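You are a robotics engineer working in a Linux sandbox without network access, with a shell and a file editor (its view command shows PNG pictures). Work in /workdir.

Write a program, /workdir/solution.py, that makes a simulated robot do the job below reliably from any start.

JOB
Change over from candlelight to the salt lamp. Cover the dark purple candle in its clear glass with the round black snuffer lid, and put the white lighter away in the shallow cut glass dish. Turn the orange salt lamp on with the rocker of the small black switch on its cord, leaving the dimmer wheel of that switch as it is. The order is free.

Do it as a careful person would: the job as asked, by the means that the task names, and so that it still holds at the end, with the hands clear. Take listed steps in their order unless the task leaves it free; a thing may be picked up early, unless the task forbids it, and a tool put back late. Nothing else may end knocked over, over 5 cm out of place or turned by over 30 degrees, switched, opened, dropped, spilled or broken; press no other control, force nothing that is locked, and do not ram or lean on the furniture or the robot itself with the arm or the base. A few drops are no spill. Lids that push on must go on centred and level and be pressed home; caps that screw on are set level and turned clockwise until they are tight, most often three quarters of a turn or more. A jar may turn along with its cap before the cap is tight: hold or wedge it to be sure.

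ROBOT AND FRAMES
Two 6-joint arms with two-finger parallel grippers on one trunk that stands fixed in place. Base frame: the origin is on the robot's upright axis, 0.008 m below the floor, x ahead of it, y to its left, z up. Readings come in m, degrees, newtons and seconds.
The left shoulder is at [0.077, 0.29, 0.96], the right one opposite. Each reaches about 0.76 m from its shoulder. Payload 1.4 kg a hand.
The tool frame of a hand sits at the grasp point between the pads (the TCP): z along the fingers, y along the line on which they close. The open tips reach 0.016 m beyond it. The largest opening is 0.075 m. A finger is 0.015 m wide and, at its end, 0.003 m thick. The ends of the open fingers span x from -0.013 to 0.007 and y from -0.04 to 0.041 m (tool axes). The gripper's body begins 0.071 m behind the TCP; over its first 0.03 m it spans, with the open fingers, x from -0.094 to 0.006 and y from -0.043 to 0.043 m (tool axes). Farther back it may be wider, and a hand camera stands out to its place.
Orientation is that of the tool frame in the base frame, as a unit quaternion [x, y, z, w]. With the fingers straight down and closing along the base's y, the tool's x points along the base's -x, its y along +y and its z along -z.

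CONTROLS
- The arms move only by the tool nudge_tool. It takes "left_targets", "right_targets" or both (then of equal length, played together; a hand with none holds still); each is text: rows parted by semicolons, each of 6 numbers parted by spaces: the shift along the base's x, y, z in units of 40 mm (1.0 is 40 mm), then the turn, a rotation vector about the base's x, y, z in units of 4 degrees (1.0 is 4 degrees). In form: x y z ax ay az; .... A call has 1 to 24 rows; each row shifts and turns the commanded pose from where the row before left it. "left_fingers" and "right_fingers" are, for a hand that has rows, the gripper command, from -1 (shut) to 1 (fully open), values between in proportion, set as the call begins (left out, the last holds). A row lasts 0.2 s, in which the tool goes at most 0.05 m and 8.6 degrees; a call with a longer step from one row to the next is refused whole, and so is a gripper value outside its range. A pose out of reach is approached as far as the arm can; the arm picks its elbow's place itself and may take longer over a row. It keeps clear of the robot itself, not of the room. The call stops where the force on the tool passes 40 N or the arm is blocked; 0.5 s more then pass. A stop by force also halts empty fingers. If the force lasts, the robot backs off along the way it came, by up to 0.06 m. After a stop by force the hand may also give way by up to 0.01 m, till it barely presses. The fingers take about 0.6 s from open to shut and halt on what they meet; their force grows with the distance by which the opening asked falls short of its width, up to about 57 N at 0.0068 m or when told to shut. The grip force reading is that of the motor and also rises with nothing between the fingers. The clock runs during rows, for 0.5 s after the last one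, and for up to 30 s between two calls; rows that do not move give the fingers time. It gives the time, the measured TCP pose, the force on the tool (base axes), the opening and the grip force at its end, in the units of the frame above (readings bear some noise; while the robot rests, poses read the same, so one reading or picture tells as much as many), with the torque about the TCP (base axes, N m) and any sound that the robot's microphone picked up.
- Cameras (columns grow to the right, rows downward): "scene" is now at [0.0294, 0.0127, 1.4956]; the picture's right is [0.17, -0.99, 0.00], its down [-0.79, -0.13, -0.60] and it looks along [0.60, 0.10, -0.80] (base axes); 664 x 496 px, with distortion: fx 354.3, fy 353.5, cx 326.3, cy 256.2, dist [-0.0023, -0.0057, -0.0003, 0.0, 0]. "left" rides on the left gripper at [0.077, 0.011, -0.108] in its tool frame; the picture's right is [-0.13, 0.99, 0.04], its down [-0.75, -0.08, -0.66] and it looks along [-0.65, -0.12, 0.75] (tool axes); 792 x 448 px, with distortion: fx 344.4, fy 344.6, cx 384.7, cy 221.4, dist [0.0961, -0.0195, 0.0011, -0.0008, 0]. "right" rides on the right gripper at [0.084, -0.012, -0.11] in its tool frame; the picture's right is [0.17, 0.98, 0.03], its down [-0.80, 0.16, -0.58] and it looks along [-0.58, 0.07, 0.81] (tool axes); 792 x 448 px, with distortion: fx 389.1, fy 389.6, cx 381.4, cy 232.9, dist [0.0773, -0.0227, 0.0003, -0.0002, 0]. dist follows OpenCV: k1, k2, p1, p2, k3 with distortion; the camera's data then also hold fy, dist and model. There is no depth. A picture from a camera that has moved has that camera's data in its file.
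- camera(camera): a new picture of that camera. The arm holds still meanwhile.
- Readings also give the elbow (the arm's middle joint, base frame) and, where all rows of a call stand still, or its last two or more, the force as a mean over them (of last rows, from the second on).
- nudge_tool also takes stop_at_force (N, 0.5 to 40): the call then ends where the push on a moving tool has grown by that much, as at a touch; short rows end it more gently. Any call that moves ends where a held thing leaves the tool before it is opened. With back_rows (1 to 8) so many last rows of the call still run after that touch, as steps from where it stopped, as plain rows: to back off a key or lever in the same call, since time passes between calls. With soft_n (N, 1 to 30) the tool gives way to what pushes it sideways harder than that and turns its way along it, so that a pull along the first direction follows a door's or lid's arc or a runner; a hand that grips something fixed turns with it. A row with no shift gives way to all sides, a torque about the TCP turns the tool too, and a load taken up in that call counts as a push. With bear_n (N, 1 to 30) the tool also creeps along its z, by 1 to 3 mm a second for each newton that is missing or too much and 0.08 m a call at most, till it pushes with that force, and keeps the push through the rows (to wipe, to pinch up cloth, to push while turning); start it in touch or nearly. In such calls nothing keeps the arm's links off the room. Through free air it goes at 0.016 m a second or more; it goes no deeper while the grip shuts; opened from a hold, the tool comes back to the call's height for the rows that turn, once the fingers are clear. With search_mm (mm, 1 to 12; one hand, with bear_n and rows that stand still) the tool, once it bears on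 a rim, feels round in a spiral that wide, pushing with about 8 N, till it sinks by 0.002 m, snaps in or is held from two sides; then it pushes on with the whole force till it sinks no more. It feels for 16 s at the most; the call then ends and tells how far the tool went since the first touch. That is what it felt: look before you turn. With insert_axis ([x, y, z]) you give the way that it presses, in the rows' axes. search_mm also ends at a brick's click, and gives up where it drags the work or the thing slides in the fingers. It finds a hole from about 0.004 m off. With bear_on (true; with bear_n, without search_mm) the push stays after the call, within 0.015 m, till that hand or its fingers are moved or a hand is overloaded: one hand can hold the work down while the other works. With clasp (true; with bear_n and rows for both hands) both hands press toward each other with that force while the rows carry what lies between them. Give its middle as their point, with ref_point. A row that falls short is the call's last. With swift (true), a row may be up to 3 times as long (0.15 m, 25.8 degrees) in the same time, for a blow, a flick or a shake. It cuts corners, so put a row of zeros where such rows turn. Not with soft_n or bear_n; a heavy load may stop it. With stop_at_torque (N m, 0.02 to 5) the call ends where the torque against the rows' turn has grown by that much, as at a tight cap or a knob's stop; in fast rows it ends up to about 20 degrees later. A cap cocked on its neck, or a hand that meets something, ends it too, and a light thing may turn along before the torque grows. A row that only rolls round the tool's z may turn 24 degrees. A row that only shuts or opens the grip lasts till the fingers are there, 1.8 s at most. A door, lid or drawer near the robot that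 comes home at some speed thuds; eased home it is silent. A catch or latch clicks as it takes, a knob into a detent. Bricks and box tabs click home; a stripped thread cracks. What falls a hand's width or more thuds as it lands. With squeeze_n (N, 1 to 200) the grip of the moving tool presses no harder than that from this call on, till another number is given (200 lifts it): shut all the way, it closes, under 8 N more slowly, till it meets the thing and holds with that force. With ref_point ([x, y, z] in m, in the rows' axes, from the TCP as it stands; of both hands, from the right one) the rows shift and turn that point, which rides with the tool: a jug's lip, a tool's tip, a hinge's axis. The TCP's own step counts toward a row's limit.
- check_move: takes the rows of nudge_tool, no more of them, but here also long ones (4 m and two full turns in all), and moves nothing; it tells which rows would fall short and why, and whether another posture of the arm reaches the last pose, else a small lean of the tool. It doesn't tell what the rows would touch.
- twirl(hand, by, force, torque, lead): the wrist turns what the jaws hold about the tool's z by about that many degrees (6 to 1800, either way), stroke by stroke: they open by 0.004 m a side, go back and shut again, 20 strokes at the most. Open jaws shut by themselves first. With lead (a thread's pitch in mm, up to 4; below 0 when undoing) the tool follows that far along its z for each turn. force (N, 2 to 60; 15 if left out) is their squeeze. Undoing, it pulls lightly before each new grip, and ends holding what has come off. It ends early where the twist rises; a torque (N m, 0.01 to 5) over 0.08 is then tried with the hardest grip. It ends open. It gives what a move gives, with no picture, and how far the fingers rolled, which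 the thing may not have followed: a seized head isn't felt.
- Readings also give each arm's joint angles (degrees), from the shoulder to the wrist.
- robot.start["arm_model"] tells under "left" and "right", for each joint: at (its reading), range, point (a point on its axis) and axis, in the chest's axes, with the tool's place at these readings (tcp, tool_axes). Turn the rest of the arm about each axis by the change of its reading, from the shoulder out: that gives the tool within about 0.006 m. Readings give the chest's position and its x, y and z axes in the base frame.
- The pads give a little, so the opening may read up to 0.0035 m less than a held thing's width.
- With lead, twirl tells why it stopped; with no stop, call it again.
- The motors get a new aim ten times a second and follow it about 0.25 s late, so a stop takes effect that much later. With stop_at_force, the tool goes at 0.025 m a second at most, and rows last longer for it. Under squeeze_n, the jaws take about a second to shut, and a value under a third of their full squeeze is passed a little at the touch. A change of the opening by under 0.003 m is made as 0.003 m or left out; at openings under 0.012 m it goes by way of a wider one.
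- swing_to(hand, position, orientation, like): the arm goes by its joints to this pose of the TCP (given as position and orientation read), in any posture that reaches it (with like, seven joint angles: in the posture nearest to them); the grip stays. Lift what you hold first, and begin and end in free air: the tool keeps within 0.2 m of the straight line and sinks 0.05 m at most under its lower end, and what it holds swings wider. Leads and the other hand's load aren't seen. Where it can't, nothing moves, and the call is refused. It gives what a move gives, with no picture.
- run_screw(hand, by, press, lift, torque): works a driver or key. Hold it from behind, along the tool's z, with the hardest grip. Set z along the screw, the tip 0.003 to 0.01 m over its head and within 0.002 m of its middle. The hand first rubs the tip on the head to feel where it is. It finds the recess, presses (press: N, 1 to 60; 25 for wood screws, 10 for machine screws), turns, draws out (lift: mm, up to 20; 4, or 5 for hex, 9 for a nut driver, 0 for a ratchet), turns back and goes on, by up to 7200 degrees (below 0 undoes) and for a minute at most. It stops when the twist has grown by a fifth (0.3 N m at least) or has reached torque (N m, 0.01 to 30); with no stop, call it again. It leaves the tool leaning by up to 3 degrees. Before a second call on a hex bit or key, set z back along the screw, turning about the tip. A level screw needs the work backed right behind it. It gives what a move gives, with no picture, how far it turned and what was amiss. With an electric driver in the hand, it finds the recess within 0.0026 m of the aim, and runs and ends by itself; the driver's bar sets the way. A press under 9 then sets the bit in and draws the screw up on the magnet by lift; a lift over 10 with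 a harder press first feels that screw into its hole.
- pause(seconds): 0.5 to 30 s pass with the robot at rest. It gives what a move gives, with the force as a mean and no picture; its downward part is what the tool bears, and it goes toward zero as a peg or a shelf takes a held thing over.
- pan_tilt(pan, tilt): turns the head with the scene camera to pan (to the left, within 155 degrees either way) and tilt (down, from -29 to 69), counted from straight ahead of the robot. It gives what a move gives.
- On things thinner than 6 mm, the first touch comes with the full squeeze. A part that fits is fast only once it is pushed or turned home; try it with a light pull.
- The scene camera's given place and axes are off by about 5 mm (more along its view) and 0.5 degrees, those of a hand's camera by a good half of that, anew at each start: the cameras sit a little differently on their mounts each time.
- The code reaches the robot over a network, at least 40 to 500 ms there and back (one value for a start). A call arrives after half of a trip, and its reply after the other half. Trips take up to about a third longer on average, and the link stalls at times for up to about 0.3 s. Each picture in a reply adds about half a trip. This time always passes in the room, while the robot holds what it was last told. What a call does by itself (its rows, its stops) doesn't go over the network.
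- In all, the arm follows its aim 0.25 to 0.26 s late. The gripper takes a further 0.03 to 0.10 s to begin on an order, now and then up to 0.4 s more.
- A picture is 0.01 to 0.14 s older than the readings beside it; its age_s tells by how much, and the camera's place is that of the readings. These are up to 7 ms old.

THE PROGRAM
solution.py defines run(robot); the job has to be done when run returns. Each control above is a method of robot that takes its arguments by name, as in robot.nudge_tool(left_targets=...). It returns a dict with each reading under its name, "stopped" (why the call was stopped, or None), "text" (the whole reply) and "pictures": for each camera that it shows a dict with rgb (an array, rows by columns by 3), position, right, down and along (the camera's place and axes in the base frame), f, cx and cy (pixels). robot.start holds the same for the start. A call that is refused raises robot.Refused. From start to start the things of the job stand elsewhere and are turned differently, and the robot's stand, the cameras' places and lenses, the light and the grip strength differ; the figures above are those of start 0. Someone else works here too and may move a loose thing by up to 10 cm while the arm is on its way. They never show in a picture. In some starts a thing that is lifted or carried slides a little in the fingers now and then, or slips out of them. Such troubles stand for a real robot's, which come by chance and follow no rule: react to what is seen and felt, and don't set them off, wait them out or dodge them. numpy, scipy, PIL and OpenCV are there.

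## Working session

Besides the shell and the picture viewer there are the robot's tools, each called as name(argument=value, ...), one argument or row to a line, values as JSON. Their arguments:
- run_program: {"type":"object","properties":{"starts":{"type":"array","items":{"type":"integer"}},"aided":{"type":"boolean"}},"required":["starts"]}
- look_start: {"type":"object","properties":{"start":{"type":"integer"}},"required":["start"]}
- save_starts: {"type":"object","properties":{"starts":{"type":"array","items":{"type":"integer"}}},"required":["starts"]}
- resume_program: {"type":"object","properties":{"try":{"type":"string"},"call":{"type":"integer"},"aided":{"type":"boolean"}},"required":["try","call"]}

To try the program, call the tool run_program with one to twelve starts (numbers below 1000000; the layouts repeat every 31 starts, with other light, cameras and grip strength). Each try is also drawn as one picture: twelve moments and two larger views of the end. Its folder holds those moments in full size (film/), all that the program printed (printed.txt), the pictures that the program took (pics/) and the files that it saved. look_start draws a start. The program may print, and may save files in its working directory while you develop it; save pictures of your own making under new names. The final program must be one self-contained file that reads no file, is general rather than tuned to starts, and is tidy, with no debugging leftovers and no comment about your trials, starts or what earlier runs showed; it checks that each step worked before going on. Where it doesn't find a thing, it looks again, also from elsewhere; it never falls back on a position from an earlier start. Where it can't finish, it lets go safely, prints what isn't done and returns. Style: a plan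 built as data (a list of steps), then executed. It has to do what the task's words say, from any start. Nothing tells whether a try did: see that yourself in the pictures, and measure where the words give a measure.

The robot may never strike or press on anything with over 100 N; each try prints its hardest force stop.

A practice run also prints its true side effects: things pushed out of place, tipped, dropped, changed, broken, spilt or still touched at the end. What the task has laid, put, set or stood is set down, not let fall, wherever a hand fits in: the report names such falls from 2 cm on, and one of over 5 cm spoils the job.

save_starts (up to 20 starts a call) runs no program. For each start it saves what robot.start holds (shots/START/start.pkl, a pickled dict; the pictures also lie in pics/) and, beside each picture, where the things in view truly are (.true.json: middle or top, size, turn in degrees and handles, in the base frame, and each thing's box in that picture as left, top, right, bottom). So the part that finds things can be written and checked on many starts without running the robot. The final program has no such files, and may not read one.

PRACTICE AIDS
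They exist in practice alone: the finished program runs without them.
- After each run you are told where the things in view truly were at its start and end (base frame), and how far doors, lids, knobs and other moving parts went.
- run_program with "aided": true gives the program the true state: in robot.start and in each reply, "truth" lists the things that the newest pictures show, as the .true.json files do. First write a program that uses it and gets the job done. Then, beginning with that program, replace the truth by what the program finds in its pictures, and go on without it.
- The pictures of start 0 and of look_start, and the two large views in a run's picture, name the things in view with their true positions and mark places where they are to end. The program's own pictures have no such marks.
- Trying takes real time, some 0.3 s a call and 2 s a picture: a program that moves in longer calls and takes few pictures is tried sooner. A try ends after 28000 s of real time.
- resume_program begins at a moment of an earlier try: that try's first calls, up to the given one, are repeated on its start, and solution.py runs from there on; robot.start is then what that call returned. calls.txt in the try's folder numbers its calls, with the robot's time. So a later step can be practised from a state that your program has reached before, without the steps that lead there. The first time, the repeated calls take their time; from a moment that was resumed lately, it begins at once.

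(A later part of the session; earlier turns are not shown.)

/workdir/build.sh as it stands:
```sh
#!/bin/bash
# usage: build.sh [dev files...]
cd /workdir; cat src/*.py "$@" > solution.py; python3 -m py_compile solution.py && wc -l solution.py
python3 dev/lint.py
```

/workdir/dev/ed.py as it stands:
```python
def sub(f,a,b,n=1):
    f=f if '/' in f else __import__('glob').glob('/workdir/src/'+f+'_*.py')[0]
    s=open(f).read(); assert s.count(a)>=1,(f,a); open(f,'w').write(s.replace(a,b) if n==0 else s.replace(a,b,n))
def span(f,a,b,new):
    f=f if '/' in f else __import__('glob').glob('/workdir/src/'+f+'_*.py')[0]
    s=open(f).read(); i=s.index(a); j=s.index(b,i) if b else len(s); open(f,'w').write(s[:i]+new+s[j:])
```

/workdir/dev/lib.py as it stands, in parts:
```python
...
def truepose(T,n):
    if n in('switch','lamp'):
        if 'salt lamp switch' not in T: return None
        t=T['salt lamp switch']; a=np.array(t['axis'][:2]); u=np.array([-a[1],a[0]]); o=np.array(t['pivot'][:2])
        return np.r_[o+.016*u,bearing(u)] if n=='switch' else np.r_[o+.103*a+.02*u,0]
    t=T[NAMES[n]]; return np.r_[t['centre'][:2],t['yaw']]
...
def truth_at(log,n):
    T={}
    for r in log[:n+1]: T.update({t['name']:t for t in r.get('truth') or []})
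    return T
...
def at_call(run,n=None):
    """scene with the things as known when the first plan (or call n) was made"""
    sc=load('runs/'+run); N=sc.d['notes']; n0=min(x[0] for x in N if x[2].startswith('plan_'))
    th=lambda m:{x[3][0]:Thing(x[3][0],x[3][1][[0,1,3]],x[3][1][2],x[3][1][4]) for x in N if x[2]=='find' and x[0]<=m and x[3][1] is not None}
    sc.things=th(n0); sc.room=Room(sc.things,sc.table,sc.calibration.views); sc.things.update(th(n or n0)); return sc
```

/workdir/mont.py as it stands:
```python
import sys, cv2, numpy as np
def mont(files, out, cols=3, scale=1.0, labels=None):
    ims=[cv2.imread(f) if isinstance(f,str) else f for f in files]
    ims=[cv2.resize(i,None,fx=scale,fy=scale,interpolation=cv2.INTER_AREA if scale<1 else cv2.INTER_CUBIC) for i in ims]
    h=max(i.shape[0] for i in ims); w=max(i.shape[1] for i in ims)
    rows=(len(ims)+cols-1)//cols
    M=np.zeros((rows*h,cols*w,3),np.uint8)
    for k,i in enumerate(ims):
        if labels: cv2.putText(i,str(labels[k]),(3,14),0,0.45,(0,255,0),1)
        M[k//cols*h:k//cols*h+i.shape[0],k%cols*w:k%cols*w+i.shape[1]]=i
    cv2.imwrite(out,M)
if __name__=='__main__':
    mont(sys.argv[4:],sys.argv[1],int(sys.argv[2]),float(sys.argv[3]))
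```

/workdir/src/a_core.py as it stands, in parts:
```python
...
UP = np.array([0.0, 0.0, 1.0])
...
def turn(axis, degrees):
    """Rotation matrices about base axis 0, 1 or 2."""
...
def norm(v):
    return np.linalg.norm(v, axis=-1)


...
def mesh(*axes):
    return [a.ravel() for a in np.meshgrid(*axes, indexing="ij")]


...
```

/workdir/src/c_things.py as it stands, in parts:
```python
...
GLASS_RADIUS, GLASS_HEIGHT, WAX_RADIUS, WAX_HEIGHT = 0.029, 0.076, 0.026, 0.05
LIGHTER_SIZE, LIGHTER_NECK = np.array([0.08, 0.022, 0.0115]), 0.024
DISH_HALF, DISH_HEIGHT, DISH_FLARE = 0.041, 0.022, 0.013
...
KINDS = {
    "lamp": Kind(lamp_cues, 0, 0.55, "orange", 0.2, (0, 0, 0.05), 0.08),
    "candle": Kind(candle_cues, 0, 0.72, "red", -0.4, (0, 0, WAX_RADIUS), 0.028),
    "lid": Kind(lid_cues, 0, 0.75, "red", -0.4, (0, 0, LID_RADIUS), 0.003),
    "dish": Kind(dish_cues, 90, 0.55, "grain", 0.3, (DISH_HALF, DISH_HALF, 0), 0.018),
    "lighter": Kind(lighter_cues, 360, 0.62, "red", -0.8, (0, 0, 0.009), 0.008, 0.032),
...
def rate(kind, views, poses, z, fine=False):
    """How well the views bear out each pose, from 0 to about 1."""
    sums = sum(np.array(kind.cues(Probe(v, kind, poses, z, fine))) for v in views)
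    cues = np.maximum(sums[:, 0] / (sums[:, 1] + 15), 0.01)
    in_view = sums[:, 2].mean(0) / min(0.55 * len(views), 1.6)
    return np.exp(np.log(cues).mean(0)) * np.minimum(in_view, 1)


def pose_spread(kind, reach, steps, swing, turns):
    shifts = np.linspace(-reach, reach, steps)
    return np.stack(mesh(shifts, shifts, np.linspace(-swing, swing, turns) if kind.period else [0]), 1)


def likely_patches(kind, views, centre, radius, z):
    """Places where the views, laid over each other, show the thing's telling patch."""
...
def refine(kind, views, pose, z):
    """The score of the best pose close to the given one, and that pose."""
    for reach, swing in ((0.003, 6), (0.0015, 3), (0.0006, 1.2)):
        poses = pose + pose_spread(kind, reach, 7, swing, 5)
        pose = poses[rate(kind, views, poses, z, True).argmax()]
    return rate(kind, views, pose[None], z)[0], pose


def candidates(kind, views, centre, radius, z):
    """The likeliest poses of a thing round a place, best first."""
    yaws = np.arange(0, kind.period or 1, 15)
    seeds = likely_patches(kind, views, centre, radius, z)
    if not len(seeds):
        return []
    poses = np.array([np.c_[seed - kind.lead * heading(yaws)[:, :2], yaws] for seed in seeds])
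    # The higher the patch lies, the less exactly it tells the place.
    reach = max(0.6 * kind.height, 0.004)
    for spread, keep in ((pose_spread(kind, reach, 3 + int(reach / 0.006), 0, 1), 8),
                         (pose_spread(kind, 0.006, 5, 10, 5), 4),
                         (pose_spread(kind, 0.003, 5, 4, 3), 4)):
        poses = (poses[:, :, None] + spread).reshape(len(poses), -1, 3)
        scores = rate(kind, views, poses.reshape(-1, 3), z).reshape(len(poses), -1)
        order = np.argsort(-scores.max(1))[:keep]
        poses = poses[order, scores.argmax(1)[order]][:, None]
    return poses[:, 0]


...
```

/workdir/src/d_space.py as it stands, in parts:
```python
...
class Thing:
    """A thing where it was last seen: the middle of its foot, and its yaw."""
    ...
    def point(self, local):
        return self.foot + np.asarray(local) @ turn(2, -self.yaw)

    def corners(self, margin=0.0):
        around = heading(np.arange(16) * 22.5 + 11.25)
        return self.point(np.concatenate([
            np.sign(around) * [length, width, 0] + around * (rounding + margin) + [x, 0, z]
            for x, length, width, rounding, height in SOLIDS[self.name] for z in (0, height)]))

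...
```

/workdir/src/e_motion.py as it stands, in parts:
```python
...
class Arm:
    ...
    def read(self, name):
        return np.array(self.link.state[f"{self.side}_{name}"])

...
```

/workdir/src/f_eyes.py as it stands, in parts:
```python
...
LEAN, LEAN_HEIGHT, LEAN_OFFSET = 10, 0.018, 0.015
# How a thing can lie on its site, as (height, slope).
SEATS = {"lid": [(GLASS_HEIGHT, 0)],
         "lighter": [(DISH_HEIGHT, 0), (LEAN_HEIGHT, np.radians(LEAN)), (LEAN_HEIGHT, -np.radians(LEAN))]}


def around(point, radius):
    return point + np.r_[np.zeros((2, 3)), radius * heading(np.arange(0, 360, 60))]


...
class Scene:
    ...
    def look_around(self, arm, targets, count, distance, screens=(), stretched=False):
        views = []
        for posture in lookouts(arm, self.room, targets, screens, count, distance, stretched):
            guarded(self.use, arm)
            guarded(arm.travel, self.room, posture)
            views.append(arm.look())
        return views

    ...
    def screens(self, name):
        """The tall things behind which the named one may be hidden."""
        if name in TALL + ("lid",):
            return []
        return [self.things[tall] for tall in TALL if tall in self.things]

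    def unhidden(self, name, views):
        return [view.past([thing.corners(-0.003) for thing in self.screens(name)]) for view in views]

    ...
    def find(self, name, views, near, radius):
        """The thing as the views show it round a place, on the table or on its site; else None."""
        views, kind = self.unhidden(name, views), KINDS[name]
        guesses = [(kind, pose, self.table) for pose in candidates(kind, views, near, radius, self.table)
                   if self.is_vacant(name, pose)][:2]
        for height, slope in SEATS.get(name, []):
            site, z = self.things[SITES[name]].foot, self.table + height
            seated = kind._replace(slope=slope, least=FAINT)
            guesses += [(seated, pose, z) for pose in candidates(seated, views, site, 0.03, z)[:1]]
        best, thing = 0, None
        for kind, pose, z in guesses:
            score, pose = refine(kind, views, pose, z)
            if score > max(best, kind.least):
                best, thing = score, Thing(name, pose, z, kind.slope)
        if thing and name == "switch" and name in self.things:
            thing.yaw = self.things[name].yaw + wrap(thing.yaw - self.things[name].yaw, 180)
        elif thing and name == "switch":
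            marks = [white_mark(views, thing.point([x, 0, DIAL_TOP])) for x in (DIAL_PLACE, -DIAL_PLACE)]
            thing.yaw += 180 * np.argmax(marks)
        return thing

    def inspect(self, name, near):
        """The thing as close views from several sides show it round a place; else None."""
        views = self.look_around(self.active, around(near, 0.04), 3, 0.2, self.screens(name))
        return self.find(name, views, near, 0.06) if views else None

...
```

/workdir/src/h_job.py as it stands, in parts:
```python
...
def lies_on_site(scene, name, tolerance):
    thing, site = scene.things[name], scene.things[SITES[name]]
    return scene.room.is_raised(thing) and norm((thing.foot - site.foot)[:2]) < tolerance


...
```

```bash
cd /workdir && cat src/h_*; cat dev/t66.py dev/lib.py dev/logger.py dev/run.py
```

```text
# ---------------------------------------------------------------------------
# The job.
# ---------------------------------------------------------------------------

AWKWARD, SKIM = 11, 0.015
SQUEEZE = {"lid": 200, "lighter": 200, "candle": 25}
# Presses to try: the place along the switch and beyond its middle line, and the greatest force.
PRESSES = [(-0.021, 0.0015, 15), (-0.02, 0.0015, 18), (-0.023, 0.003, 21),
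           (-0.0185, 0.0015, 21), (-0.022, -0.001, 27), (-0.024, 0.001, 27)]
ROCKER_TOP = 0.0165
# How far the fingertips seem to sink for each newton, as the links bend.
FLEX = 0.0007


def hover_over(scene, move, name):
    """Goes over a pose, with a last look at the named thing and its neighbours on the way.

    Returns the shift by which that look corrects the thing's place."""
    if move.cost >= NEVER:
        scene.doubt(name)
        raise Setback(f"the {name} is out of reach")
    arm, known = scene.use(move.arm), scene.things[name]
    if not arm.hold and abs(arm.grip - move.opening) > 0.002:
        arm.fingers(move.opening)
    posture = arm.solve(move.position + HOVER * UP, move.axes)
    arm.travel(scene.room, last_lookout(arm, scene.room, known, scene.screens(name), posture))
    view = arm.look()
    shift = scene.sight_offset(name, view)
    if shift is None:
        scene.doubt(name)
    if moved := scene.check(view, scene.look_with_head()):
        raise Setback(f"the {moved[0]} is no longer where it was")
    arm.travel(scene.room, posture, 0.02)
    return scene.things[name].foot - known.foot if shift is None else shift


def touch_down(arm, position):
    """Lowers the tool till it rests lightly at a position, anew if it lands beside it."""
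    aim = position
    for tries_left in (2, 1, 0):
        arm.creep(aim + 0.005 * UP)
        lead = arm.lead
        arm.line(aim - 0.002 * UP, pace=0.004)
        if arm.pose()[0][2] > aim[2] + 0.001:
            arm.bear(1.5)
        if arm.pose()[0][2] > aim[2] + 0.009 and not arm.hold:
            arm.blocked.append(arm.solve(*arm.goal))
            arm.rise(HOVER)
            raise Setback("the hand has come to rest on something")
        miss = (arm.pose()[0] - position) * [1, 1, 0]
        if norm(miss) < 0.003 or not tries_left:
            return
        aim = aim - 0.7 * miss
        arm.line(aim + 0.025 * UP, lead=lead - arm.lead)


def push(scene, name, move):
    arm, stroke = move.arm, move.end
    shift = hover_over(scene, move, name)
    scene.doubt(name)
    arm.creep(move.position + shift)
    arm.creep(stroke.position + shift, stroke.axes)
    scene.things[name] = Thing(name, stroke.pose, scene.table)
    arm.line(arm.goal[0] - 0.005 * unit(stroke.shift))
    arm.rise(HOVER)


def take(scene, name, move, lift):
    arm, thing = move.arm, scene.things[name]
    shift = hover_over(scene, move, name)
    scene.doubt(name)
    touch_down(arm, move.position + shift + (0.002 * UP if TIP_HEIGHT[name] else 0))
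    arm.fingers(0, squeeze_n=SQUEEZE[name])
    p, R = arm.pose()
    yaw = thing.yaw + wrap(bearing(np.cross(R[:, 1], UP)) - thing.yaw, 180)
    pad = (p - shift + R @ PAD - thing.foot) @ turn(2, yaw)
    axes = turn(2, -yaw) @ R
    arm.hold = Hold(name, pad * [1, 0, 1] - axes @ PAD, axes)
    del scene.things[name]
    if not arm.has_lost_hold():
        arm.rise(lift)
    if arm.has_lost_hold():
        raise Setback(f"the fingers do not hold the {name}")


def let_go(scene, arm):
    thing, arm.hold = arm.carried(), None
    scene.things[thing.name] = thing
    arm.fingers(HELD_WIDTH[thing.name] + RELEASE)
    arm.rise(HOVER)


def set_down(scene, arm):
    """Sets the held thing on the table beneath it."""
    touch_down(arm, np.r_[arm.goal[0][:2], scene.table + arm.hold.position[2]])
    let_go(scene, arm)


def park(scene, arm):
    """Sets the held thing on a free part of the table; the candle is never far above one."""
    if arm.hold.name != "candle":
        choices = {worker: grips_for(worker, scene.room, arm.hold.name) for worker in scene.workers}
        move = plan_parking(arm, choices, scene.room)
        if move.cost >= NEVER:
            raise Setback(f"there is no room to set the {arm.hold.name} down")
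        arm.travel(scene.room, arm.solve(move.position + HOVER * UP, move.axes))
    set_down(scene, arm)


def deliver(scene, arm):
    """Sets the held thing on its site, or on the table if this hold does not allow that."""
    name = arm.hold.name
    move = plan_setting(arm, scene.room, arm.hold) if name in SITES else cheapest([])
    if move.cost > RELAY + 4:
        return park(scene, arm)
    position = move.position + hover_over(scene, move, SITES[name])
    if arm.has_lost_hold():
        raise Setback(f"the {name} has slipped away")
    touch_down(arm, position)
    return let_go(scene, arm)


def fetch(scene, name, move):
    take(scene, name, move, HOVER)
    deliver(scene, move.arm)


def carry(scene, name, move):
    foot = scene.things[name].foot
    take(scene, name, move, SKIM)
    scene.homes.setdefault(name, foot)
    move.arm.creep(move.arm.goal[0] + move.end)
    set_down(scene, move.arm)


def put_away(scene, name, attempt):
    """Brings a thing to its site, or else makes it easier to take."""
    thing, room = scene.things[name], scene.room
    choices = {arm: grips_for(arm, room, name) for arm in scene.workers}
    taking = plan_taking(choices, room, thing)
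    options = [(taking.cost, fetch, name, taking)]
    if taking.cost > AWKWARD and not room.is_raised(thing):
        shove, making_way = plan_push(choices, room, thing), plan_making_way(choices, room, thing)
        options += [(shove.cost + 1 + attempt, push, name, shove),
                    (making_way.cost + 1.5 * attempt, carry, "candle", making_way)]
    _, action, handled, move = min(options, key=lambda option: option[0])
    action(scene, handled, move)


def lies_on_site(scene, name, tolerance):
    thing, site = scene.things[name], scene.things[SITES[name]]
    return scene.room.is_raised(thing) and norm((thing.foot - site.foot)[:2]) < tolerance


def covers_candle(scene, name):
    return lies_on_site(scene, name, 0.005)


def is_in_dish(scene, name):
    """Whether one end is down inside the dish, rather than both on its rim."""
    lighter, dish = scene.things[name], scene.things["dish"]
    ends = lighter.point(np.stack(mesh([1, -1], [1, -1], [0]), 1) * LIGHTER_SIZE / 2)
    reach = abs((ends - dish.foot) @ turn(2, dish.yaw))[:, :2].reshape(2, -1).max(1)
    return lies_on_site(scene, name, 0.021) and (lighter.slope != 0 or reach.min() < DISH_HALF - 0.01)


def put_back(scene, name, attempt):
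    """Returns a thing that had to make way to its place, or as near to it as there is room."""
    home, foot = scene.homes[name], scene.things[name].foot
    moves = [plan_carry(scene.workers, scene.room, spot - foot) for spot in around(home, 0.018)]
    carry(scene, name, moves[0] if moves[0].cost < AWKWARD else cheapest(moves))


def is_in_its_place(scene, name):
    if name in scene.homes and norm(scene.things[name].foot - scene.homes[name]) < 0.025:
        del scene.homes[name]
    return name not in scene.homes


def press_rocker(scene, name, attempt):
    """Bears down on the rocker's outer end, harder and harder, till it clicks over."""
    if attempt:
        scene.doubt(name)
        scene.check()
    switch, (along, beyond, most) = scene.things[name], PRESSES[attempt]
    far_side = np.sign(switch.foot @ heading(switch.yaw + 90))
    move = plan_press(scene.workers, scene.room, switch.point([along, far_side * beyond, ROCKER_TOP]))
    shift = hover_over(scene, move, name)
    arm, position = move.arm, move.position + shift
    touch_down(arm, position + 0.001 * UP)
    lead, tip = arm.lead, lowest_tip(move.axes) @ move.axes
    forces = np.r_[np.arange(0, 9, 1.5), np.arange(9, most + 1, 3)]
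    for before, force in zip(forces, forces[1:]):
        clicked = arm.bear(force - before).get("heard")
        p, R = arm.pose()
        drift = p + R @ tip - position - move.axes @ tip
        if clicked or norm(drift[:2]) > 0.006 or drift[2] < -0.006 - FLEX * force:
            break
    arm.line(arm.goal[0], lead=lead - arm.lead)
    arm.rise(HOVER)


def is_lit(scene, name):
    return scene.lamp_glows()


def recover(scene):
    """After a setback: notes what has left the fingers, and lifts the hand clear."""
    arm = scene.active
    if arm.has_lost_hold():
        thing, arm.hold = arm.carried(), None
        scene.things[thing.name] = Thing(thing.name, thing.pose, scene.table)
        arm.fingers(min(arm.read("opening") + RELEASE, FULL_OPENING))
    if scene.room.clearance(arm, arm.joints(), arm.hand()) < 0.02:
        arm.rise(HOVER)


class Step(NamedTuple):
    title: str
    thing: str
    act: Callable
    is_done: Callable
    attempts: int


PLAN = [
    Step("put the lighter in the dish", "lighter", put_away, is_in_dish, 9),
    Step("put the candle back in its place", "candle", put_back, is_in_its_place, 3),
    Step("turn the lamp on", "switch", press_rocker, is_lit, len(PRESSES)),
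    Step("cover the candle", "lid", put_away, covers_candle, 7),
]


def carry_out(scene, step):
    """Works at a step till it is seen to be done; the hands end empty."""
    for attempt in range(step.attempts + 1):
        try:
            if scene.active.hold:
                deliver(scene, scene.active)
            scene.check(scene.look_with_head())
            if step.is_done(scene, step.thing):
                return True
            if attempt < step.attempts:
                step.act(scene, step.thing, attempt)
        except Setback as setback:
            print(f"Setback: {setback}")
            guarded(recover, scene)
    if scene.active.hold:
        guarded(park, scene, scene.active)
    return False


def work(scene):
    """Goes through the plan, then once more to see that all still holds; returns the steps done."""
    scene.survey()
    for _ in range(2):
        done = [step for step in PLAN if carry_out(scene, step)]
        guarded(scene.stand_back)
    return done


def run(robot):
    done = guarded(work, Scene(robot)) or []
    for step in PLAN:
        if step not in done:
            print(f"Not done: {step.title}")
exec(open('dev/lib.py').read())
sc=at_call('039_start210',80); V=sc.V[32:35]; T=truth_at(sc.log,80); tp=truepose(T,'candle'); ims=[]; k=KINDS['candle']; est=sc.things['candle']
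print(tp,est.pose,[ (refine(k,V,p,sc.table)) for p in candidates(k,V,np.r_[tp[:2],0],.06,sc.table)], refine(k,V,tp,sc.table))
for v in V:
    print(rate(k,[v],np.array([tp,est.pose]),sc.table),rate(k,[v],np.array([tp,est.pose]),sc.table,True))
    w=copy(v); w.rgb=v.rgb.copy()
    for p in v.project(est.corners()).astype(int): cv2.circle(w.rgb,p.tolist(),1,(0,255,0),-1)
    ims.append(crop(w,est.foot+.04*UP,.1,260))
for run,vs in(('039_start210',(41,44)),('039_start210',(46,49)),('035_start168',(37,40)),('035_start168',(63,66))):
    sc=at_call(run,110); V=sc.unhidden('lighter',sc.V[slice(*vs)]); tp=truepose(truth_at(sc.log,V[-1].ncall),'lighter'); out=[]
    for h,s in SEATS['lighter']:
        k=KINDS['lighter']._replace(slope=s); z=sc.table+h; s_,p=refine(k,V,candidates(k,V,sc.things['dish'].foot,.03,z)[0],z); out.append('%.2f %s'%(s_,((p-tp)[:2]*1000).round()))
    print(run,out)
cv2.imwrite('tmp.png',np.hstack(ims))
import glob,pickle,sys,time,os,warnings
sys.path.insert(0,'/workdir')
from mont import mont
for f in sorted(glob.glob('/workdir/src/*.py')): exec(compile(open(f).read(),f,'exec'))
np.set_printoptions(precision=4,suppress=True,linewidth=170)
NAMES=dict(lamp='salt lamp',candle='glass candle',lid='candle snuffer lid',dish='cut glass dish',lighter='lighter',switch='cord switch')
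def truepose(T,n):
    if n in('switch','lamp'):
        if 'salt lamp switch' not in T: return None
        t=T['salt lamp switch']; a=np.array(t['axis'][:2]); u=np.array([-a[1],a[0]]); o=np.array(t['pivot'][:2])
        return np.r_[o+.016*u,bearing(u)] if n=='switch' else np.r_[o+.103*a+.02*u,0]
    t=T[NAMES[n]]; return np.r_[t['centre'][:2],t['yaw']]
class Fake:
    Refused=RuntimeError
    def __init__(s,start): s.start=start
def truth_at(log,n):
    T={}
    for r in log[:n+1]: T.update({t['name']:t for t in r.get('truth') or []})
    return T
def load(run):
    d=pickle.load(open(run+'/log.pkl','rb')); V=[]
    for e in d['views']:
        v=View.__new__(View); v.__dict__.update(e); v.rgb=cv2.imdecode(v.rgb,1)
        v.free=np.unpackbits(v.free)[:v.shape[0]*v.shape[1]].reshape(v.shape).astype(np.float32)
        if 'give' in e: v.slack=np.eye(6)[0]*(np.ravel(v.give)[0]*.47)
        v.light=blur(v.rgb@np.float32([0.4,0.45,0.15]),0.6); V.append(v)
    sc=Scene(Fake(d['log'][0])); sc.calibration.fix=d['fix']; sc.calibration.table=d['table']
    for a in sc.arms: a.camera.place=d['place'][a.side]
    sc.workers=[a for a in sc.arms if a.side in d['workers']]
    sc.calibration.views=[V[i] for i in d['survey']]; sc.V=V; sc.d=d; sc.log=d['log']
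    n=sc.calibration.views[-1].ncall if d['survey'] else 0
    for r in sc.log[1:n+1]: sc.link.state.update({k:x for k,x in r.items() if k!='pictures'})
    sc.T=truth_at(sc.log,n)
    return sc
def ortho(v,g,z):
    at=v.project(g.at(z)); return sample(v.rgb,at)[...,::-1].astype(np.float32),sample(v.free,at)>.99
def median_ortho(V,g,z):
    tot=0;n=1e-6
    for v in V:
        o,m=ortho(v,g,z); tot=tot+o*m[...,None]; n=n+m[...,None]
    return (tot/n).astype(np.uint8)
def show_room(room,V,half=.4):
    g=Grid(room.centre,half,.005/4); im=median_ortho(V,g,room.table)
    H=sample(room.heights.astype(np.float32),np.round(room.grid.index(g.xy)))
    col=cv2.applyColorMap((np.minimum(H,.22)/.22*255).astype(np.uint8),cv2.COLORMAP_JET); m=(H>0)&(H<.5); im[m]=col[m]; im[H>.5]//=2
    top=(sample(room.inland,room.grid.index(g.xy))>.001).astype(np.uint8)
    cv2.drawContours(im,cv2.findContours(top,0,1)[0],-1,(255,255,255))
    for t in room.things.values(): cv2.polylines(im,[cv2.convexHull(g.index(t.corners()).astype(np.int32))],True,(0,255,0))
    return im,g
def crop(v,p,half=.06,size=160):
    at=v.project(np.asarray(p,float)); r=half*v.focal[0]/norm(p-v.position); s=size/2/r
    return cv2.warpAffine(v.rgb[...,::-1].copy(),np.array([[s,0,size/2-s*at[0]],[0,s,size/2-s*at[1]]]),(size,size),flags=cv2.INTER_CUBIC)
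def frame_map(sc,things):
    """truth -> my frame"""
    names=('lid','candle','lighter'); A=np.array([truepose(sc.T,n)[:2] for n in names]); B=np.array([things[n][:2] for n in names])
    a,b=A-A.mean(0),B-B.mean(0); ang=np.degrees(np.arctan2((a[:,0]*b[:,1]-a[:,1]*b[:,0]).sum(),(a*b).sum()))
    return lambda p:np.r_[turn(2,ang)[:2,:2]@(np.array(p[:2])-A.mean(0))+B.mean(0),p[2]+ang]
def surveyed(sc):
    V=sc.calibration.views
    return {n:refine(KINDS[n],V,candidates(KINDS[n],V,truepose(sc.T,n),.04,sc.table)[0][1],sc.table) for n in('lid','candle','lighter')}
def recal(run,extra=()):
    sc=load(run); cal=sc.calibration; S=cal.views; cal.__init__(TABLE_GUESS)
    for v in sc.V: v.play=np.zeros(6)
    for a in sc.workers: a.camera=HandCamera(sc.log[0],a.side); cal.pin_fingers(a.side,a.camera,[v for v in S if v.camera==a.side][:7])
    sc.cen=np.mean([truepose(truth_at(sc.log,len(sc.log)) if n=='lamp' else sc.T,n) for n in('lamp','candle','lid')],0)
    cal.add(list(S[:1+7*len(sc.workers)]),sc.cen,.3,SURVEY_STAGES)
    for v in sc.V: cal.place(v)
    return sc
def at_call(run,n=None):
    """scene with the things as known when the first plan (or call n) was made"""
    sc=load('runs/'+run); N=sc.d['notes']; n0=min(x[0] for x in N if x[2].startswith('plan_'))
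    th=lambda m:{x[3][0]:Thing(x[3][0],x[3][1][[0,1,3]],x[3][1][2],x[3][1][4]) for x in N if x[2]=='find' and x[0]<=m and x[3][1] is not None}
    sc.things=th(n0); sc.room=Room(sc.things,sc.table,sc.calibration.views); sc.things.update(th(n or n0)); return sc
import pickle as _pk,time as _tm
class Spy:
    def __init__(s,robot):
        s._r=robot; s.Refused=robot.Refused; s.start=robot.start; s.log=[s._cp('start',{},robot.start)]
    def _cp(s,n,kw,r):
        r=dict(r); r['call']=n; r['args']=kw
        r['pictures']={k:dict(v) for k,v in (r.get('pictures') or {}).items()} if n=='start' else {}
        return r
    def __getattr__(s,n):
        def f(**kw):
            r=getattr(s._r,n)(**kw); s.log.append(s._cp(n,kw,r)); return r
        return f
    def truth(s):
        T={}
        for r in s.log: T.update({t['name']:t for t in r.get('truth') or []})
        return T
VIEWS=[];SPY=[]
_vi=View.__init__
def _vinit(s,camera,picture,*a,**k):
    _vi(s,camera,picture,*a,**k); s.ncall=len(SPY[0].log)-1 if SPY else 0; VIEWS.append(s)
    for v in VIEWS[:-20]:
        if SC and len(SC[0].things)>4 and v not in SC[0].calibration.views and v.light is not None and len(VIEWS)>24+VIEWS.index(v): v.channels={}; v.light=None; v.free=v.free>.5
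    for v in VIEWS[22:-4]: v.channels.clear()
View.__init__=_vinit
def _vd(v):
    d=dict(v.__dict__); d['channels']={}; d['light']=None; d['free']=np.packbits(v.free>.5); d['rgb']=cv2.imencode('.png',v.rgb)[1]; return d
def dump(sc,**extra):
    cal=sc.calibration
    _pk.dump(dict(log=SPY[0].log,views=[_vd(v) for v in VIEWS],fix=cal.fix,table=cal.table,survey=[VIEWS.index(v) for v in cal.views if v in VIEWS],
       place={a.side:a.camera.place for a in sc.arms},workers=[a.side for a in sc.workers],
       things={n:(t.pose,t.foot[2]) for n,t in (sc.room.things if sc.room else {}).items()},**extra),open('log.pkl','wb'))
NOTES=[]
def note(*a):
    NOTES.append((len(SPY[0].log)-1,len(VIEWS)-1)+a)
def _wrap(owner,name,fmt):
    f=getattr(owner,name) if owner else globals()[name]
    def g(*a,**k):
        t=_tm.process_time(); r=f(*a,**k)
        x=fmt(r,*a,**k)
        if x is not None: note(name,x,round(_tm.process_time()-t,1))
        return r
    if owner: setattr(owner,name,g)
    else: globals()[name]=g
def _mv(m,*a,**k):
    if m.cost>=NEVER: return 'NONE'
    return dict(side=m.arm.side[0],cost=round(float(m.cost),1),tilt=int(np.degrees(np.arccos(-m.axes[2,2]))),q=m.arm.solve(m.position,m.axes).round(),end=None if m.end is None else m.end[2].round(3))
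_wrap(None,'plan_taking',lambda m,c,room,t:_mv(m) if room is SC[0].room and t is room.things.get(t.name) else None)
_wrap(None,'plan_push',lambda m,c,room,t:_mv(m) if room is SC[0].room else None)
for _n in('plan_press','plan_parking','plan_making_way'): _wrap(None,_n,_mv)
_wrap(None,'plan_setting',lambda m,arm,room,hold:_mv(m) if hold is arm.hold else None)
_wrap(Scene,'find',lambda r,s,n,v,*a:(n,None if r is None else np.r_[r.foot.round(4),round(r.yaw,1),round(r.slope,3)],len(v),None if r is None else round(float(rate(KINDS[n]._replace(slope=r.slope),s.unhidden(n,v),r.pose[None],r.foot[2])[0]),2)))
_wrap(Scene,'sight_offset',lambda r,s,n,v:(n,None if r is None else (r*1000).round(1)))
_wrap(Scene,'lamp_glows',lambda r,s:bool(r))
_wrap(Arm,'follow',lambda r,s,*a,**k:(s.side,s.goal[0].round(4),((s.pose()[0]-s.goal[0])*1000).round(1),s.lead.round(1))+((s.carried().point([0,0,.013 if s.hold.name=='lid' else .006]).round(4),) if s.hold else ()))
_wrap(Arm,'fingers',lambda r,s,o,**k:(round(o,3),float(r)) if o==0 and r>.002 else None)
def _sb(s,*a): note('SETBACK',a); Exception.__init__(s,*a)
Setback.__init__=_sb
_run=run
_si=Scene.__init__; SC=[]
def _sinit(s,r): _si(s,r); SC.append(s)
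Scene.__init__=_sinit
def run(robot):
    import traceback
    SPY.append(Spy(robot))
    try: _run(SPY[0])
    except Exception: traceback.print_exc()
    finally: dump(SC[0],notes=NOTES,rss=__import__('resource').getrusage(0).ru_maxrss//1024,cpu=_tm.process_time())
```

```bash
cd /workdir && python3 dev/t66.py && W=2500 python3 dev/brief.py '039_start210'
```

```text
[ 0.593 -0.027 24.   ] [ 0.5863 -0.0331  0.    ] [(np.float64(0.7764671060742757), array([ 0.5863, -0.0332,  0.    ]))] (np.float64(0.8276690017915413), array([ 0.593 , -0.0268, 24.    ]))
[0.7006 0.8797] [0.3161 0.7197]
[0.8524 0.855 ] [0.4206 0.3863]
[0.9303 0.5446] [0.561  0.1215]
039_start210 ['0.90 [ 1. -3.]', '0.85 [ 0. -1.]', '0.51 [ 3. -1.]']
039_start210 ['0.86 [ 1. -2.]', '0.76 [ 1. -2.]', '0.50 [ 9. -3.]']
035_start168 ['0.91 [-1. -4.]', '0.82 [-2. -2.]', '0.56 [6. 1.]']
035_start168 ['0.86 [-2. -2.]', '0.77 [-2. -2.]', '0.55 [ 1. -2.]']
== 039_start210 L24 268 calls 631MB: 53 take NONE|53 push l c34 t49|53 way r c14 t40|v23 can None|v24 can None|v27 can None|v31 can s0.88 h-0 e[0 -1]|v34 can s0.78 h-0 e[-7 -6]|79 SETBACK the candle is no longer where it was|81 take r c12 t52|81 push r c12 t52|81 way r c16 t32|v36 lig [3 -4 1]|v37 lig [3 -4 1]|v37 can [3 4 2]|grip21.8|93 set r c5 t53|v43 lig s0.90 h22 e[1 -3]{d17 z14 t11}|112 take l c3 t43|v44 lig None|v45 lig None|v45 can [3 4 2]|v48 lig s0.86 h22 e[1 -2]{d17 z14 t11}|grip21.8|144 set l c2 t32|v50 can [3 4 2]|v51 can [3 4 2]|v54 lig s0.91 h18 e[1 -1]{d13 z14 t11}|v55 can [2 4 2]|v56 can [2 4 2]|dark|166 press r c5 t46|v59 can [3 4 2]|v60 can [3 4 2]|lit|v63 can [3 4 2]|190 take r c4 t32|grip16.0|202 set r c3 t32|v66 can [4 4 4]|v67 can [3 3 2]|v71 lid s0.89 h76 e[1 -0]{d4 z51 t0}|220 take r c8 t36|grip15.6|232 set r c3 t36|v74 can None|v78 can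 s0.87 h-0 e[-0 1]|241 SETBACK the candle is no longer where it was|241 set r c3 t36|v84 lid s0.86 h76 e[0 1]{d2 z51 t0}|lit
```

```bash
cd /workdir && python3 - <<'E'
exec(open('/workdir/dev/ed.py').read())
sub('f','''# How a thing can lie on its site, as (height, slope).
SEATS = {"lid": [(GLASS_HEIGHT, 0)],
         "lighter": [(DISH_HEIGHT, 0), (LEAN_HEIGHT, np.radians(LEAN)), (LEAN_HEIGHT, -np.radians(LEAN))]}
''','''# How a thing can lie on its site, as (height, slope, likelihood).
SEATS = {"lid": [(GLASS_HEIGHT, 0, 1)],
         "lighter": [(LEAN_HEIGHT, np.radians(LEAN), 1), (LEAN_HEIGHT, -np.radians(LEAN), 1),
                     (DISH_HEIGHT, 0, 0.87)]}
''')
sub('f','''        guesses = [(kind, pose, self.table) for pose in''','''        guesses = [(kind, pose, self.table, 1) for pose in''')
sub('f','''        for height, slope in SEATS.get(name, []):''','''        for height, slope, likelihood in SEATS.get(name, []):''')
sub('f','''[(seated, pose, z) for pose in candidates(seated, views, site, 0.03, z)[:1]]''','''[(seated, pose, z, likelihood) for pose in candidates(seated, views, site, 0.03, z)[:1]]''')
sub('f','''        for kind, pose, z in guesses:
            score, pose = refine(kind, views, pose, z)
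            if score > max(best, kind.least):
                best, thing = score, Thing(name, pose, z, kind.slope)
''','''        for kind, pose, z, likelihood in guesses:
            score, pose = refine(kind, views, pose, z)
            if score > kind.least and score * likelihood > best:
                best, thing = score * likelihood, Thing(name, pose, z, kind.slope)
''')
sub('f','''        views = self.look_around(self.active, around(near, 0.04), 3, 0.2, self.screens(name))
''','''        top = near + Thing(name).corners()[:, 2].max() * UP
        targets = np.r_[around(near, 0.04), around(top, 0.04)]
        views = self.look_around(self.active, targets, 3, 0.2, self.screens(name))
''')
sub('c','''pose_spread(kind, reach, 3 + int(reach / 0.006), 0, 1), 8),
                         (pose_spread(kind, 0.006, 5, 10, 5), 4),''','''pose_spread(kind, reach, min(2 + int(reach / 0.0025), 11), 0, 1), 8),
                         (pose_spread(kind, 0.006, 5, 10, 5), 4),''')
E
sed -i 's/for h,s in SEATS/for h,s,_ in SEATS/' dev/t66.py; python3 dev/t66.py | head -1
grep -n "SEATS" dev/*.py | head; grep -l "h22" -r dev | head
```

```text
[ 0.593 -0.027 24.   ] [ 0.5863 -0.0331  0.    ] [(np.float64(0.7797746284311382), array([ 0.5863, -0.0331,  0.    ]))] (np.float64(0.8276690017915413), array([ 0.593 , -0.0268, 24.    ]))
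dev/ev.py:29:                for key,h,sl,cen,rad in[('neg',0,0,th.foot,.2)]+[('nseat',h,sl,sc.things[SITES[n]].foot,.03) for h,sl in SEATS.get(n,[]) if not up]:
dev/t66.py:11:    for h,s,_ in SEATS['lighter']:
dev/glances.pkl
```

```bash
cd /workdir && for r in 03[0-9]; do :; done; W=6000 python3 dev/brief.py '03*' 2>/dev/null | grep -o "== [0-9_a-z]* \|v[0-9]* lig s[0-9.]* h[12][0-9] e[^|]*" | tr '\n' ' ' | sed 's/== /\n/g' | cut -c1-260
```

```text
030_start15  v39 lig s0.86 h18 e[-0 -1]{d16 z14 t10} 
030_start18  v36 lig s0.84 h22 e[-1 -1]{d6 z16 t0} v44 lig s0.78 h18 e[0 -2]{d11 z12 t10} 
030_start24  v36 lig s0.78 h18 e[-1 -2]{d13 z13 t11} v69 lig s0.87 h18 e[-2 -1]{d13 z13 t11} 
031_start126  v30 lig s0.82 h18 e[-1 -0]{d12 z12 t11} 
031_start130  v30 lig s0.79 h22 e[-3 -1]{d17 z13 t11} v38 lig s0.74 h18 e[-0 -1]{d13 z13 t10} v51 lig s0.85 h18 e[-3 -2]{d13 z13 t10} 
031_start136  v30 lig s0.85 h18 e[-0 -2]{d15 z13 t11} 
031_start138  v46 lig s0.93 h18 e[0 1]{d12 z13 t10} 
031_start140  
032_start129  v30 lig s0.91 h18 e[-2 -2]{d11 z12 t10} 
032_start132  v30 lig s0.85 h18 e[-2 -1]{d11 z12 t10} 
032_start140  v30 lig s0.91 h18 e[1 0]{d11 z12 t10} 
032_start144  v18 lig s0.91 h18 e[-1 1]{d12 z13 t10} 
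032_start150  
033_start140  v30 lig s0.89 h18 e[2 0]{d11 z12 t10} 
033_start150  
033_start154  v45 lig s0.93 h18 e[-0 -1]{d11 z13 t10} 
033_start158  v30 lig s0.89 h18 e[0 -2]{d14 z13 t10} 
033_start166  
035_start166  
035_start168  v30 lig s0.63 h18 e[-1 -1]{d16 z13 t10} v39 lig s0.91 h22 e[-1 -4]{d16 z13 t10} v65 lig s0.87 h22 e[-2 -2]{d12 z13 t10} v76 lig s0.93 h18 e[-1 -2]{d15 z13 t10} 
035_start176  v36 lig s0.94 h18 e[2 -0]{d12 z13 t10} 
035_start177  v48 lig s0.89 h22 e[-0 -1]{d0 z17 t0} v56 lig s0.91 h18 e[-0 -2]{d15 z13 t10} 
035_start181  
036_start166  v30 lig s0.93 h18 e[0 -1]{d13 z13 t10} v43 lig s0.88 h18 e[-1 0]{d13 z13 t10} 
036_start187  v42 lig s0.91 h18 e[0 -1]{d13 z13 t10} 
036_start205  v20 lig s0.93 h18 e[1 1]{d13 z13 t10} 
036_start213  v26 lig s0.80 h18 e[0 3]{d14 z13 t10} 
036_start215  v20 lig s0.83 h18 e[-0 1]{d15 z13 t10} 
037_start181  v42 lig s0.84 h18 e[-1 -1]{d22 z14 t11} 
037_start190  v46 lig s0.92 h18 e[-1 -0]{d12 z13 t9} 
037_start196  v44 lig s0.92 h18 e[-0 -1]{d11 z13 t10} 
037_start209  v36 lig s0.91 h18 e[1 1]{d12 z14 t10} 
037_start214  v30 lig s0.92 h18 e[1 -1]{d17 z13 t11} 
039_start190  v43 lig s0.92 h22 e[-1 -1]{d12 z16 t7} v51 lig s0.89 h18 e[-2 -1]{d15 z13 t11} 
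039_start196  v30 lig s0.94 h18 e[-1 -1]{d12 z13 t10} 
039_start209  v33 lig s0.89 h18 e[2 1]{d11 z14 t10} 
039_start210  v43 lig s0.90 h22 e[1 -3]{d17 z14 t11} v48 lig s0.86 h22 e[1 -2]{d17 z14 t11} v54 lig s0.91 h18 e[1 -1]{d13 z14 t11} 
039_start216  
```

```bash
cd /workdir && cat > dev/t67.py <<'E'
exec(open('dev/lib.py').read())
sc=at_call('039_start210',80); V=sc.V[32:35]; T=truth_at(sc.log,80); tp=truepose(T,'candle'); k=KINDS['candle']
print(tp, likely_patches(k,V,np.r_[tp[:2],0],.06,sc.table), candidates(k,V,np.r_[tp[:2],0],.06,sc.table))
P=tp*[1,1,0]+pose_spread(k,.012,9,0,1)
print(rate(k,V,P,sc.table).reshape(9,9).round(2)); print(rate(k,V,P,sc.table,True).reshape(9,9).round(2))
for run,vs in(('030_start18',(34,37)),('035_start177',(46,49)),('039_start190',(41,44)),('031_start130',(28,31)),('039_start210',(41,44)),('039_start210',(46,49)),('035_start168',(37,40)),('035_start168',(63,66))):
  try:
    sc=at_call(run,110); V=sc.unhidden('lighter',sc.V[slice(*vs)]); T=truth_at(sc.log,V[-1].ncall); tp=truepose(T,'lighter'); out=[]; dish=sc.things['dish']
    def reach(l,dish):
        ends = l.point(np.stack(mesh([1, -1], [1, -1], [0]), 1) * LIGHTER_SIZE / 2)
        return (1000*abs((ends - dish.foot) @ turn(2, dish.yaw))[:, :2].reshape(2, -1).max(1)).round()
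    for h,s,_ in SEATS['lighter']:
        k=KINDS['lighter']._replace(slope=s); z=sc.table+h; s_,p=refine(k,V,candidates(k,V,dish.foot,.03,z)[0],z); out.append('%.2f/%.2f %s d%d %s'%(s_,rate(k,V,p[None],z,True)[0],((p-tp)[:2]*1000).round(),1000*norm(p[:2]-dish.foot[:2]),reach(Thing('lighter',p),dish)))
    print(run,out,'true',reach(Thing('lighter',tp),Thing('dish',truepose(T,'dish'))))
  except Exception as e: print(run,e)
E
python3 dev/t67.py
```

```text
[ 0.593 -0.027 24.   ] [[ 0.597 -0.027]] [[ 0.5898 -0.0309  0.    ]]
[[0.57 0.61 0.61 0.57 0.5  0.47 0.47 0.42 0.37]
 [0.57 0.67 0.75 0.7  0.59 0.55 0.5  0.42 0.33]
 [0.51 0.65 0.79 0.83 0.74 0.62 0.55 0.41 0.28]
 [0.54 0.62 0.8  0.88 0.82 0.72 0.52 0.31 0.36]
 [0.48 0.56 0.74 0.81 0.83 0.74 0.51 0.42 0.38]
 [0.48 0.58 0.68 0.74 0.78 0.72 0.53 0.34 0.35]
 [0.41 0.56 0.63 0.71 0.73 0.57 0.53 0.45 0.28]
 [0.41 0.54 0.58 0.71 0.64 0.63 0.56 0.46 0.29]
 [0.32 0.41 0.46 0.54 0.69 0.58 0.5  0.34 0.25]]
[[0.22 0.25 0.29 0.2  0.2  0.13 0.21 0.19 0.15]
 [0.25 0.31 0.32 0.27 0.2  0.21 0.28 0.16 0.08]
 [0.19 0.22 0.44 0.38 0.27 0.3  0.23 0.17 0.09]
 [0.24 0.21 0.34 0.4  0.38 0.26 0.19 0.17 0.1 ]
 [0.2  0.2  0.26 0.38 0.46 0.27 0.17 0.06 0.24]
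 [0.19 0.21 0.27 0.33 0.31 0.21 0.15 0.17 0.13]
 [0.09 0.21 0.24 0.25 0.22 0.22 0.16 0.12 0.14]
 [0.12 0.17 0.18 0.2  0.31 0.11 0.18 0.12 0.09]
 [0.12 0.12 0.11 0.19 0.23 0.24 0.15 0.08 0.05]]
030_start18 ['0.72/0.48 [-1.  1.] d4 [41. 34.]', '0.58/0.42 [1. 0.] d6 [45. 33.]', '0.85/0.56 [-1. -1.] d4 [42. 35.]'] true [42. 33.]
035_start177 ['0.74/0.44 [-0. -2.] d1 [41. 42.]', '0.65/0.46 [ 2. -0.] d2 [43. 39.]', '0.89/0.58 [-0. -1.] d1 [41. 42.]'] true [41. 41.]
039_start190 ['0.82/0.48 [ 0. -2.] d11 [48. 39.]', '0.63/0.36 [ 1. -2.] d11 [49. 35.]', '0.93/0.58 [-1. -1.] d10 [48. 36.]'] true [51. 35.]
031_start130 ['0.75/0.50 [-3. -1.] d16 [48. 27.]', '0.54/0.33 [11.  2.] d31 [61. 15.]', '0.78/0.48 [-3. -1.] d17 [49. 27.]'] true [49. 25.]
039_start210 ['0.85/0.52 [ 0. -1.] d21 [59. 22.]', '0.51/0.33 [ 3. -1.] d23 [62. 20.]', '0.90/0.52 [ 1. -3.] d21 [59. 23.]'] true [56. 25.]
039_start210 ['0.76/0.53 [ 1. -2.] d21 [59. 21.]', '0.50/0.29 [ 9. -3.] d29 [61. 19.]', '0.86/0.58 [ 1. -2.] d21 [60. 21.]'] true [56. 25.]
035_start168 ['0.82/0.55 [-2. -2.] d13 [46. 27.]', '0.56/0.36 [6. 1.] d22 [52. 21.]', '0.91/0.52 [-1. -4.] d15 [46. 30.]'] true [49. 26.]
035_start168 ['0.77/0.52 [-2. -2.] d10 [45. 30.]', '0.55/0.34 [ 1. -2.] d13 [46. 28.]', '0.86/0.47 [-2. -2.] d10 [45. 29.]'] true [46. 28.]
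```

```bash
cd /workdir && python3 - <<'E'
exec(open('/workdir/dev/ed.py').read())
def rev(f,a,b): sub(f,b,a)
rev('f','''# How a thing can lie on its site, as (height, slope).
SEATS = {"lid": [(GLASS_HEIGHT, 0)],
         "lighter": [(DISH_HEIGHT, 0), (LEAN_HEIGHT, np.radians(LEAN)), (LEAN_HEIGHT, -np.radians(LEAN))]}
''','''# How a thing can lie on its site, as (height, slope, likelihood).
SEATS = {"lid": [(GLASS_HEIGHT, 0, 1)],
         "lighter": [(LEAN_HEIGHT, np.radians(LEAN), 1), (LEAN_HEIGHT, -np.radians(LEAN), 1),
                     (DISH_HEIGHT, 0, 0.87)]}
''')
rev('f','''        guesses = [(kind, pose, self.table) for pose in''','''        guesses = [(kind, pose, self.table, 1) for pose in''')
rev('f','''        for height, slope in SEATS.get(name, []):''','''        for height, slope, likelihood in SEATS.get(name, []):''')
rev('f','''[(seated, pose, z) for pose in candidates(seated, views, site, 0.03, z)[:1]]''','''[(seated, pose, z, likelihood) for pose in candidates(seated, views, site, 0.03, z)[:1]]''')
rev('f','''        for kind, pose, z in guesses:
            score, pose = refine(kind, views, pose, z)
            if score > max(best, kind.least):
                best, thing = score, Thing(name, pose, z, kind.slope)
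''','''        for kind, pose, z, likelihood in guesses:
            score, pose = refine(kind, views, pose, z)
            if score > kind.least and score * likelihood > best:
                best, thing = score * likelihood, Thing(name, pose, z, kind.slope)
''')
rev('c','''pose_spread(kind, reach, 3 + int(reach / 0.006), 0, 1), 8),
                         (pose_spread(kind, 0.006, 5, 10, 5), 4),''','''pose_spread(kind, reach, min(2 + int(reach / 0.0025), 11), 0, 1), 8),
                         (pose_spread(kind, 0.006, 5, 10, 5), 4),''')
sub('h','lies_on_site(scene, name, 0.021) and (lighter.slope != 0 or reach.min() < DISH_HALF - 0.01)','lies_on_site(scene, name, 0.025) and (lighter.slope != 0 or reach.min() < DISH_HALF - 0.009)')
E
sed -i 's/for h,s,_ in SEATS/for h,s in SEATS/' dev/t66.py dev/t67.py; ./build.sh dev/logger.py dev/run.py
```

```text
2060 solution.py
unused: []
```

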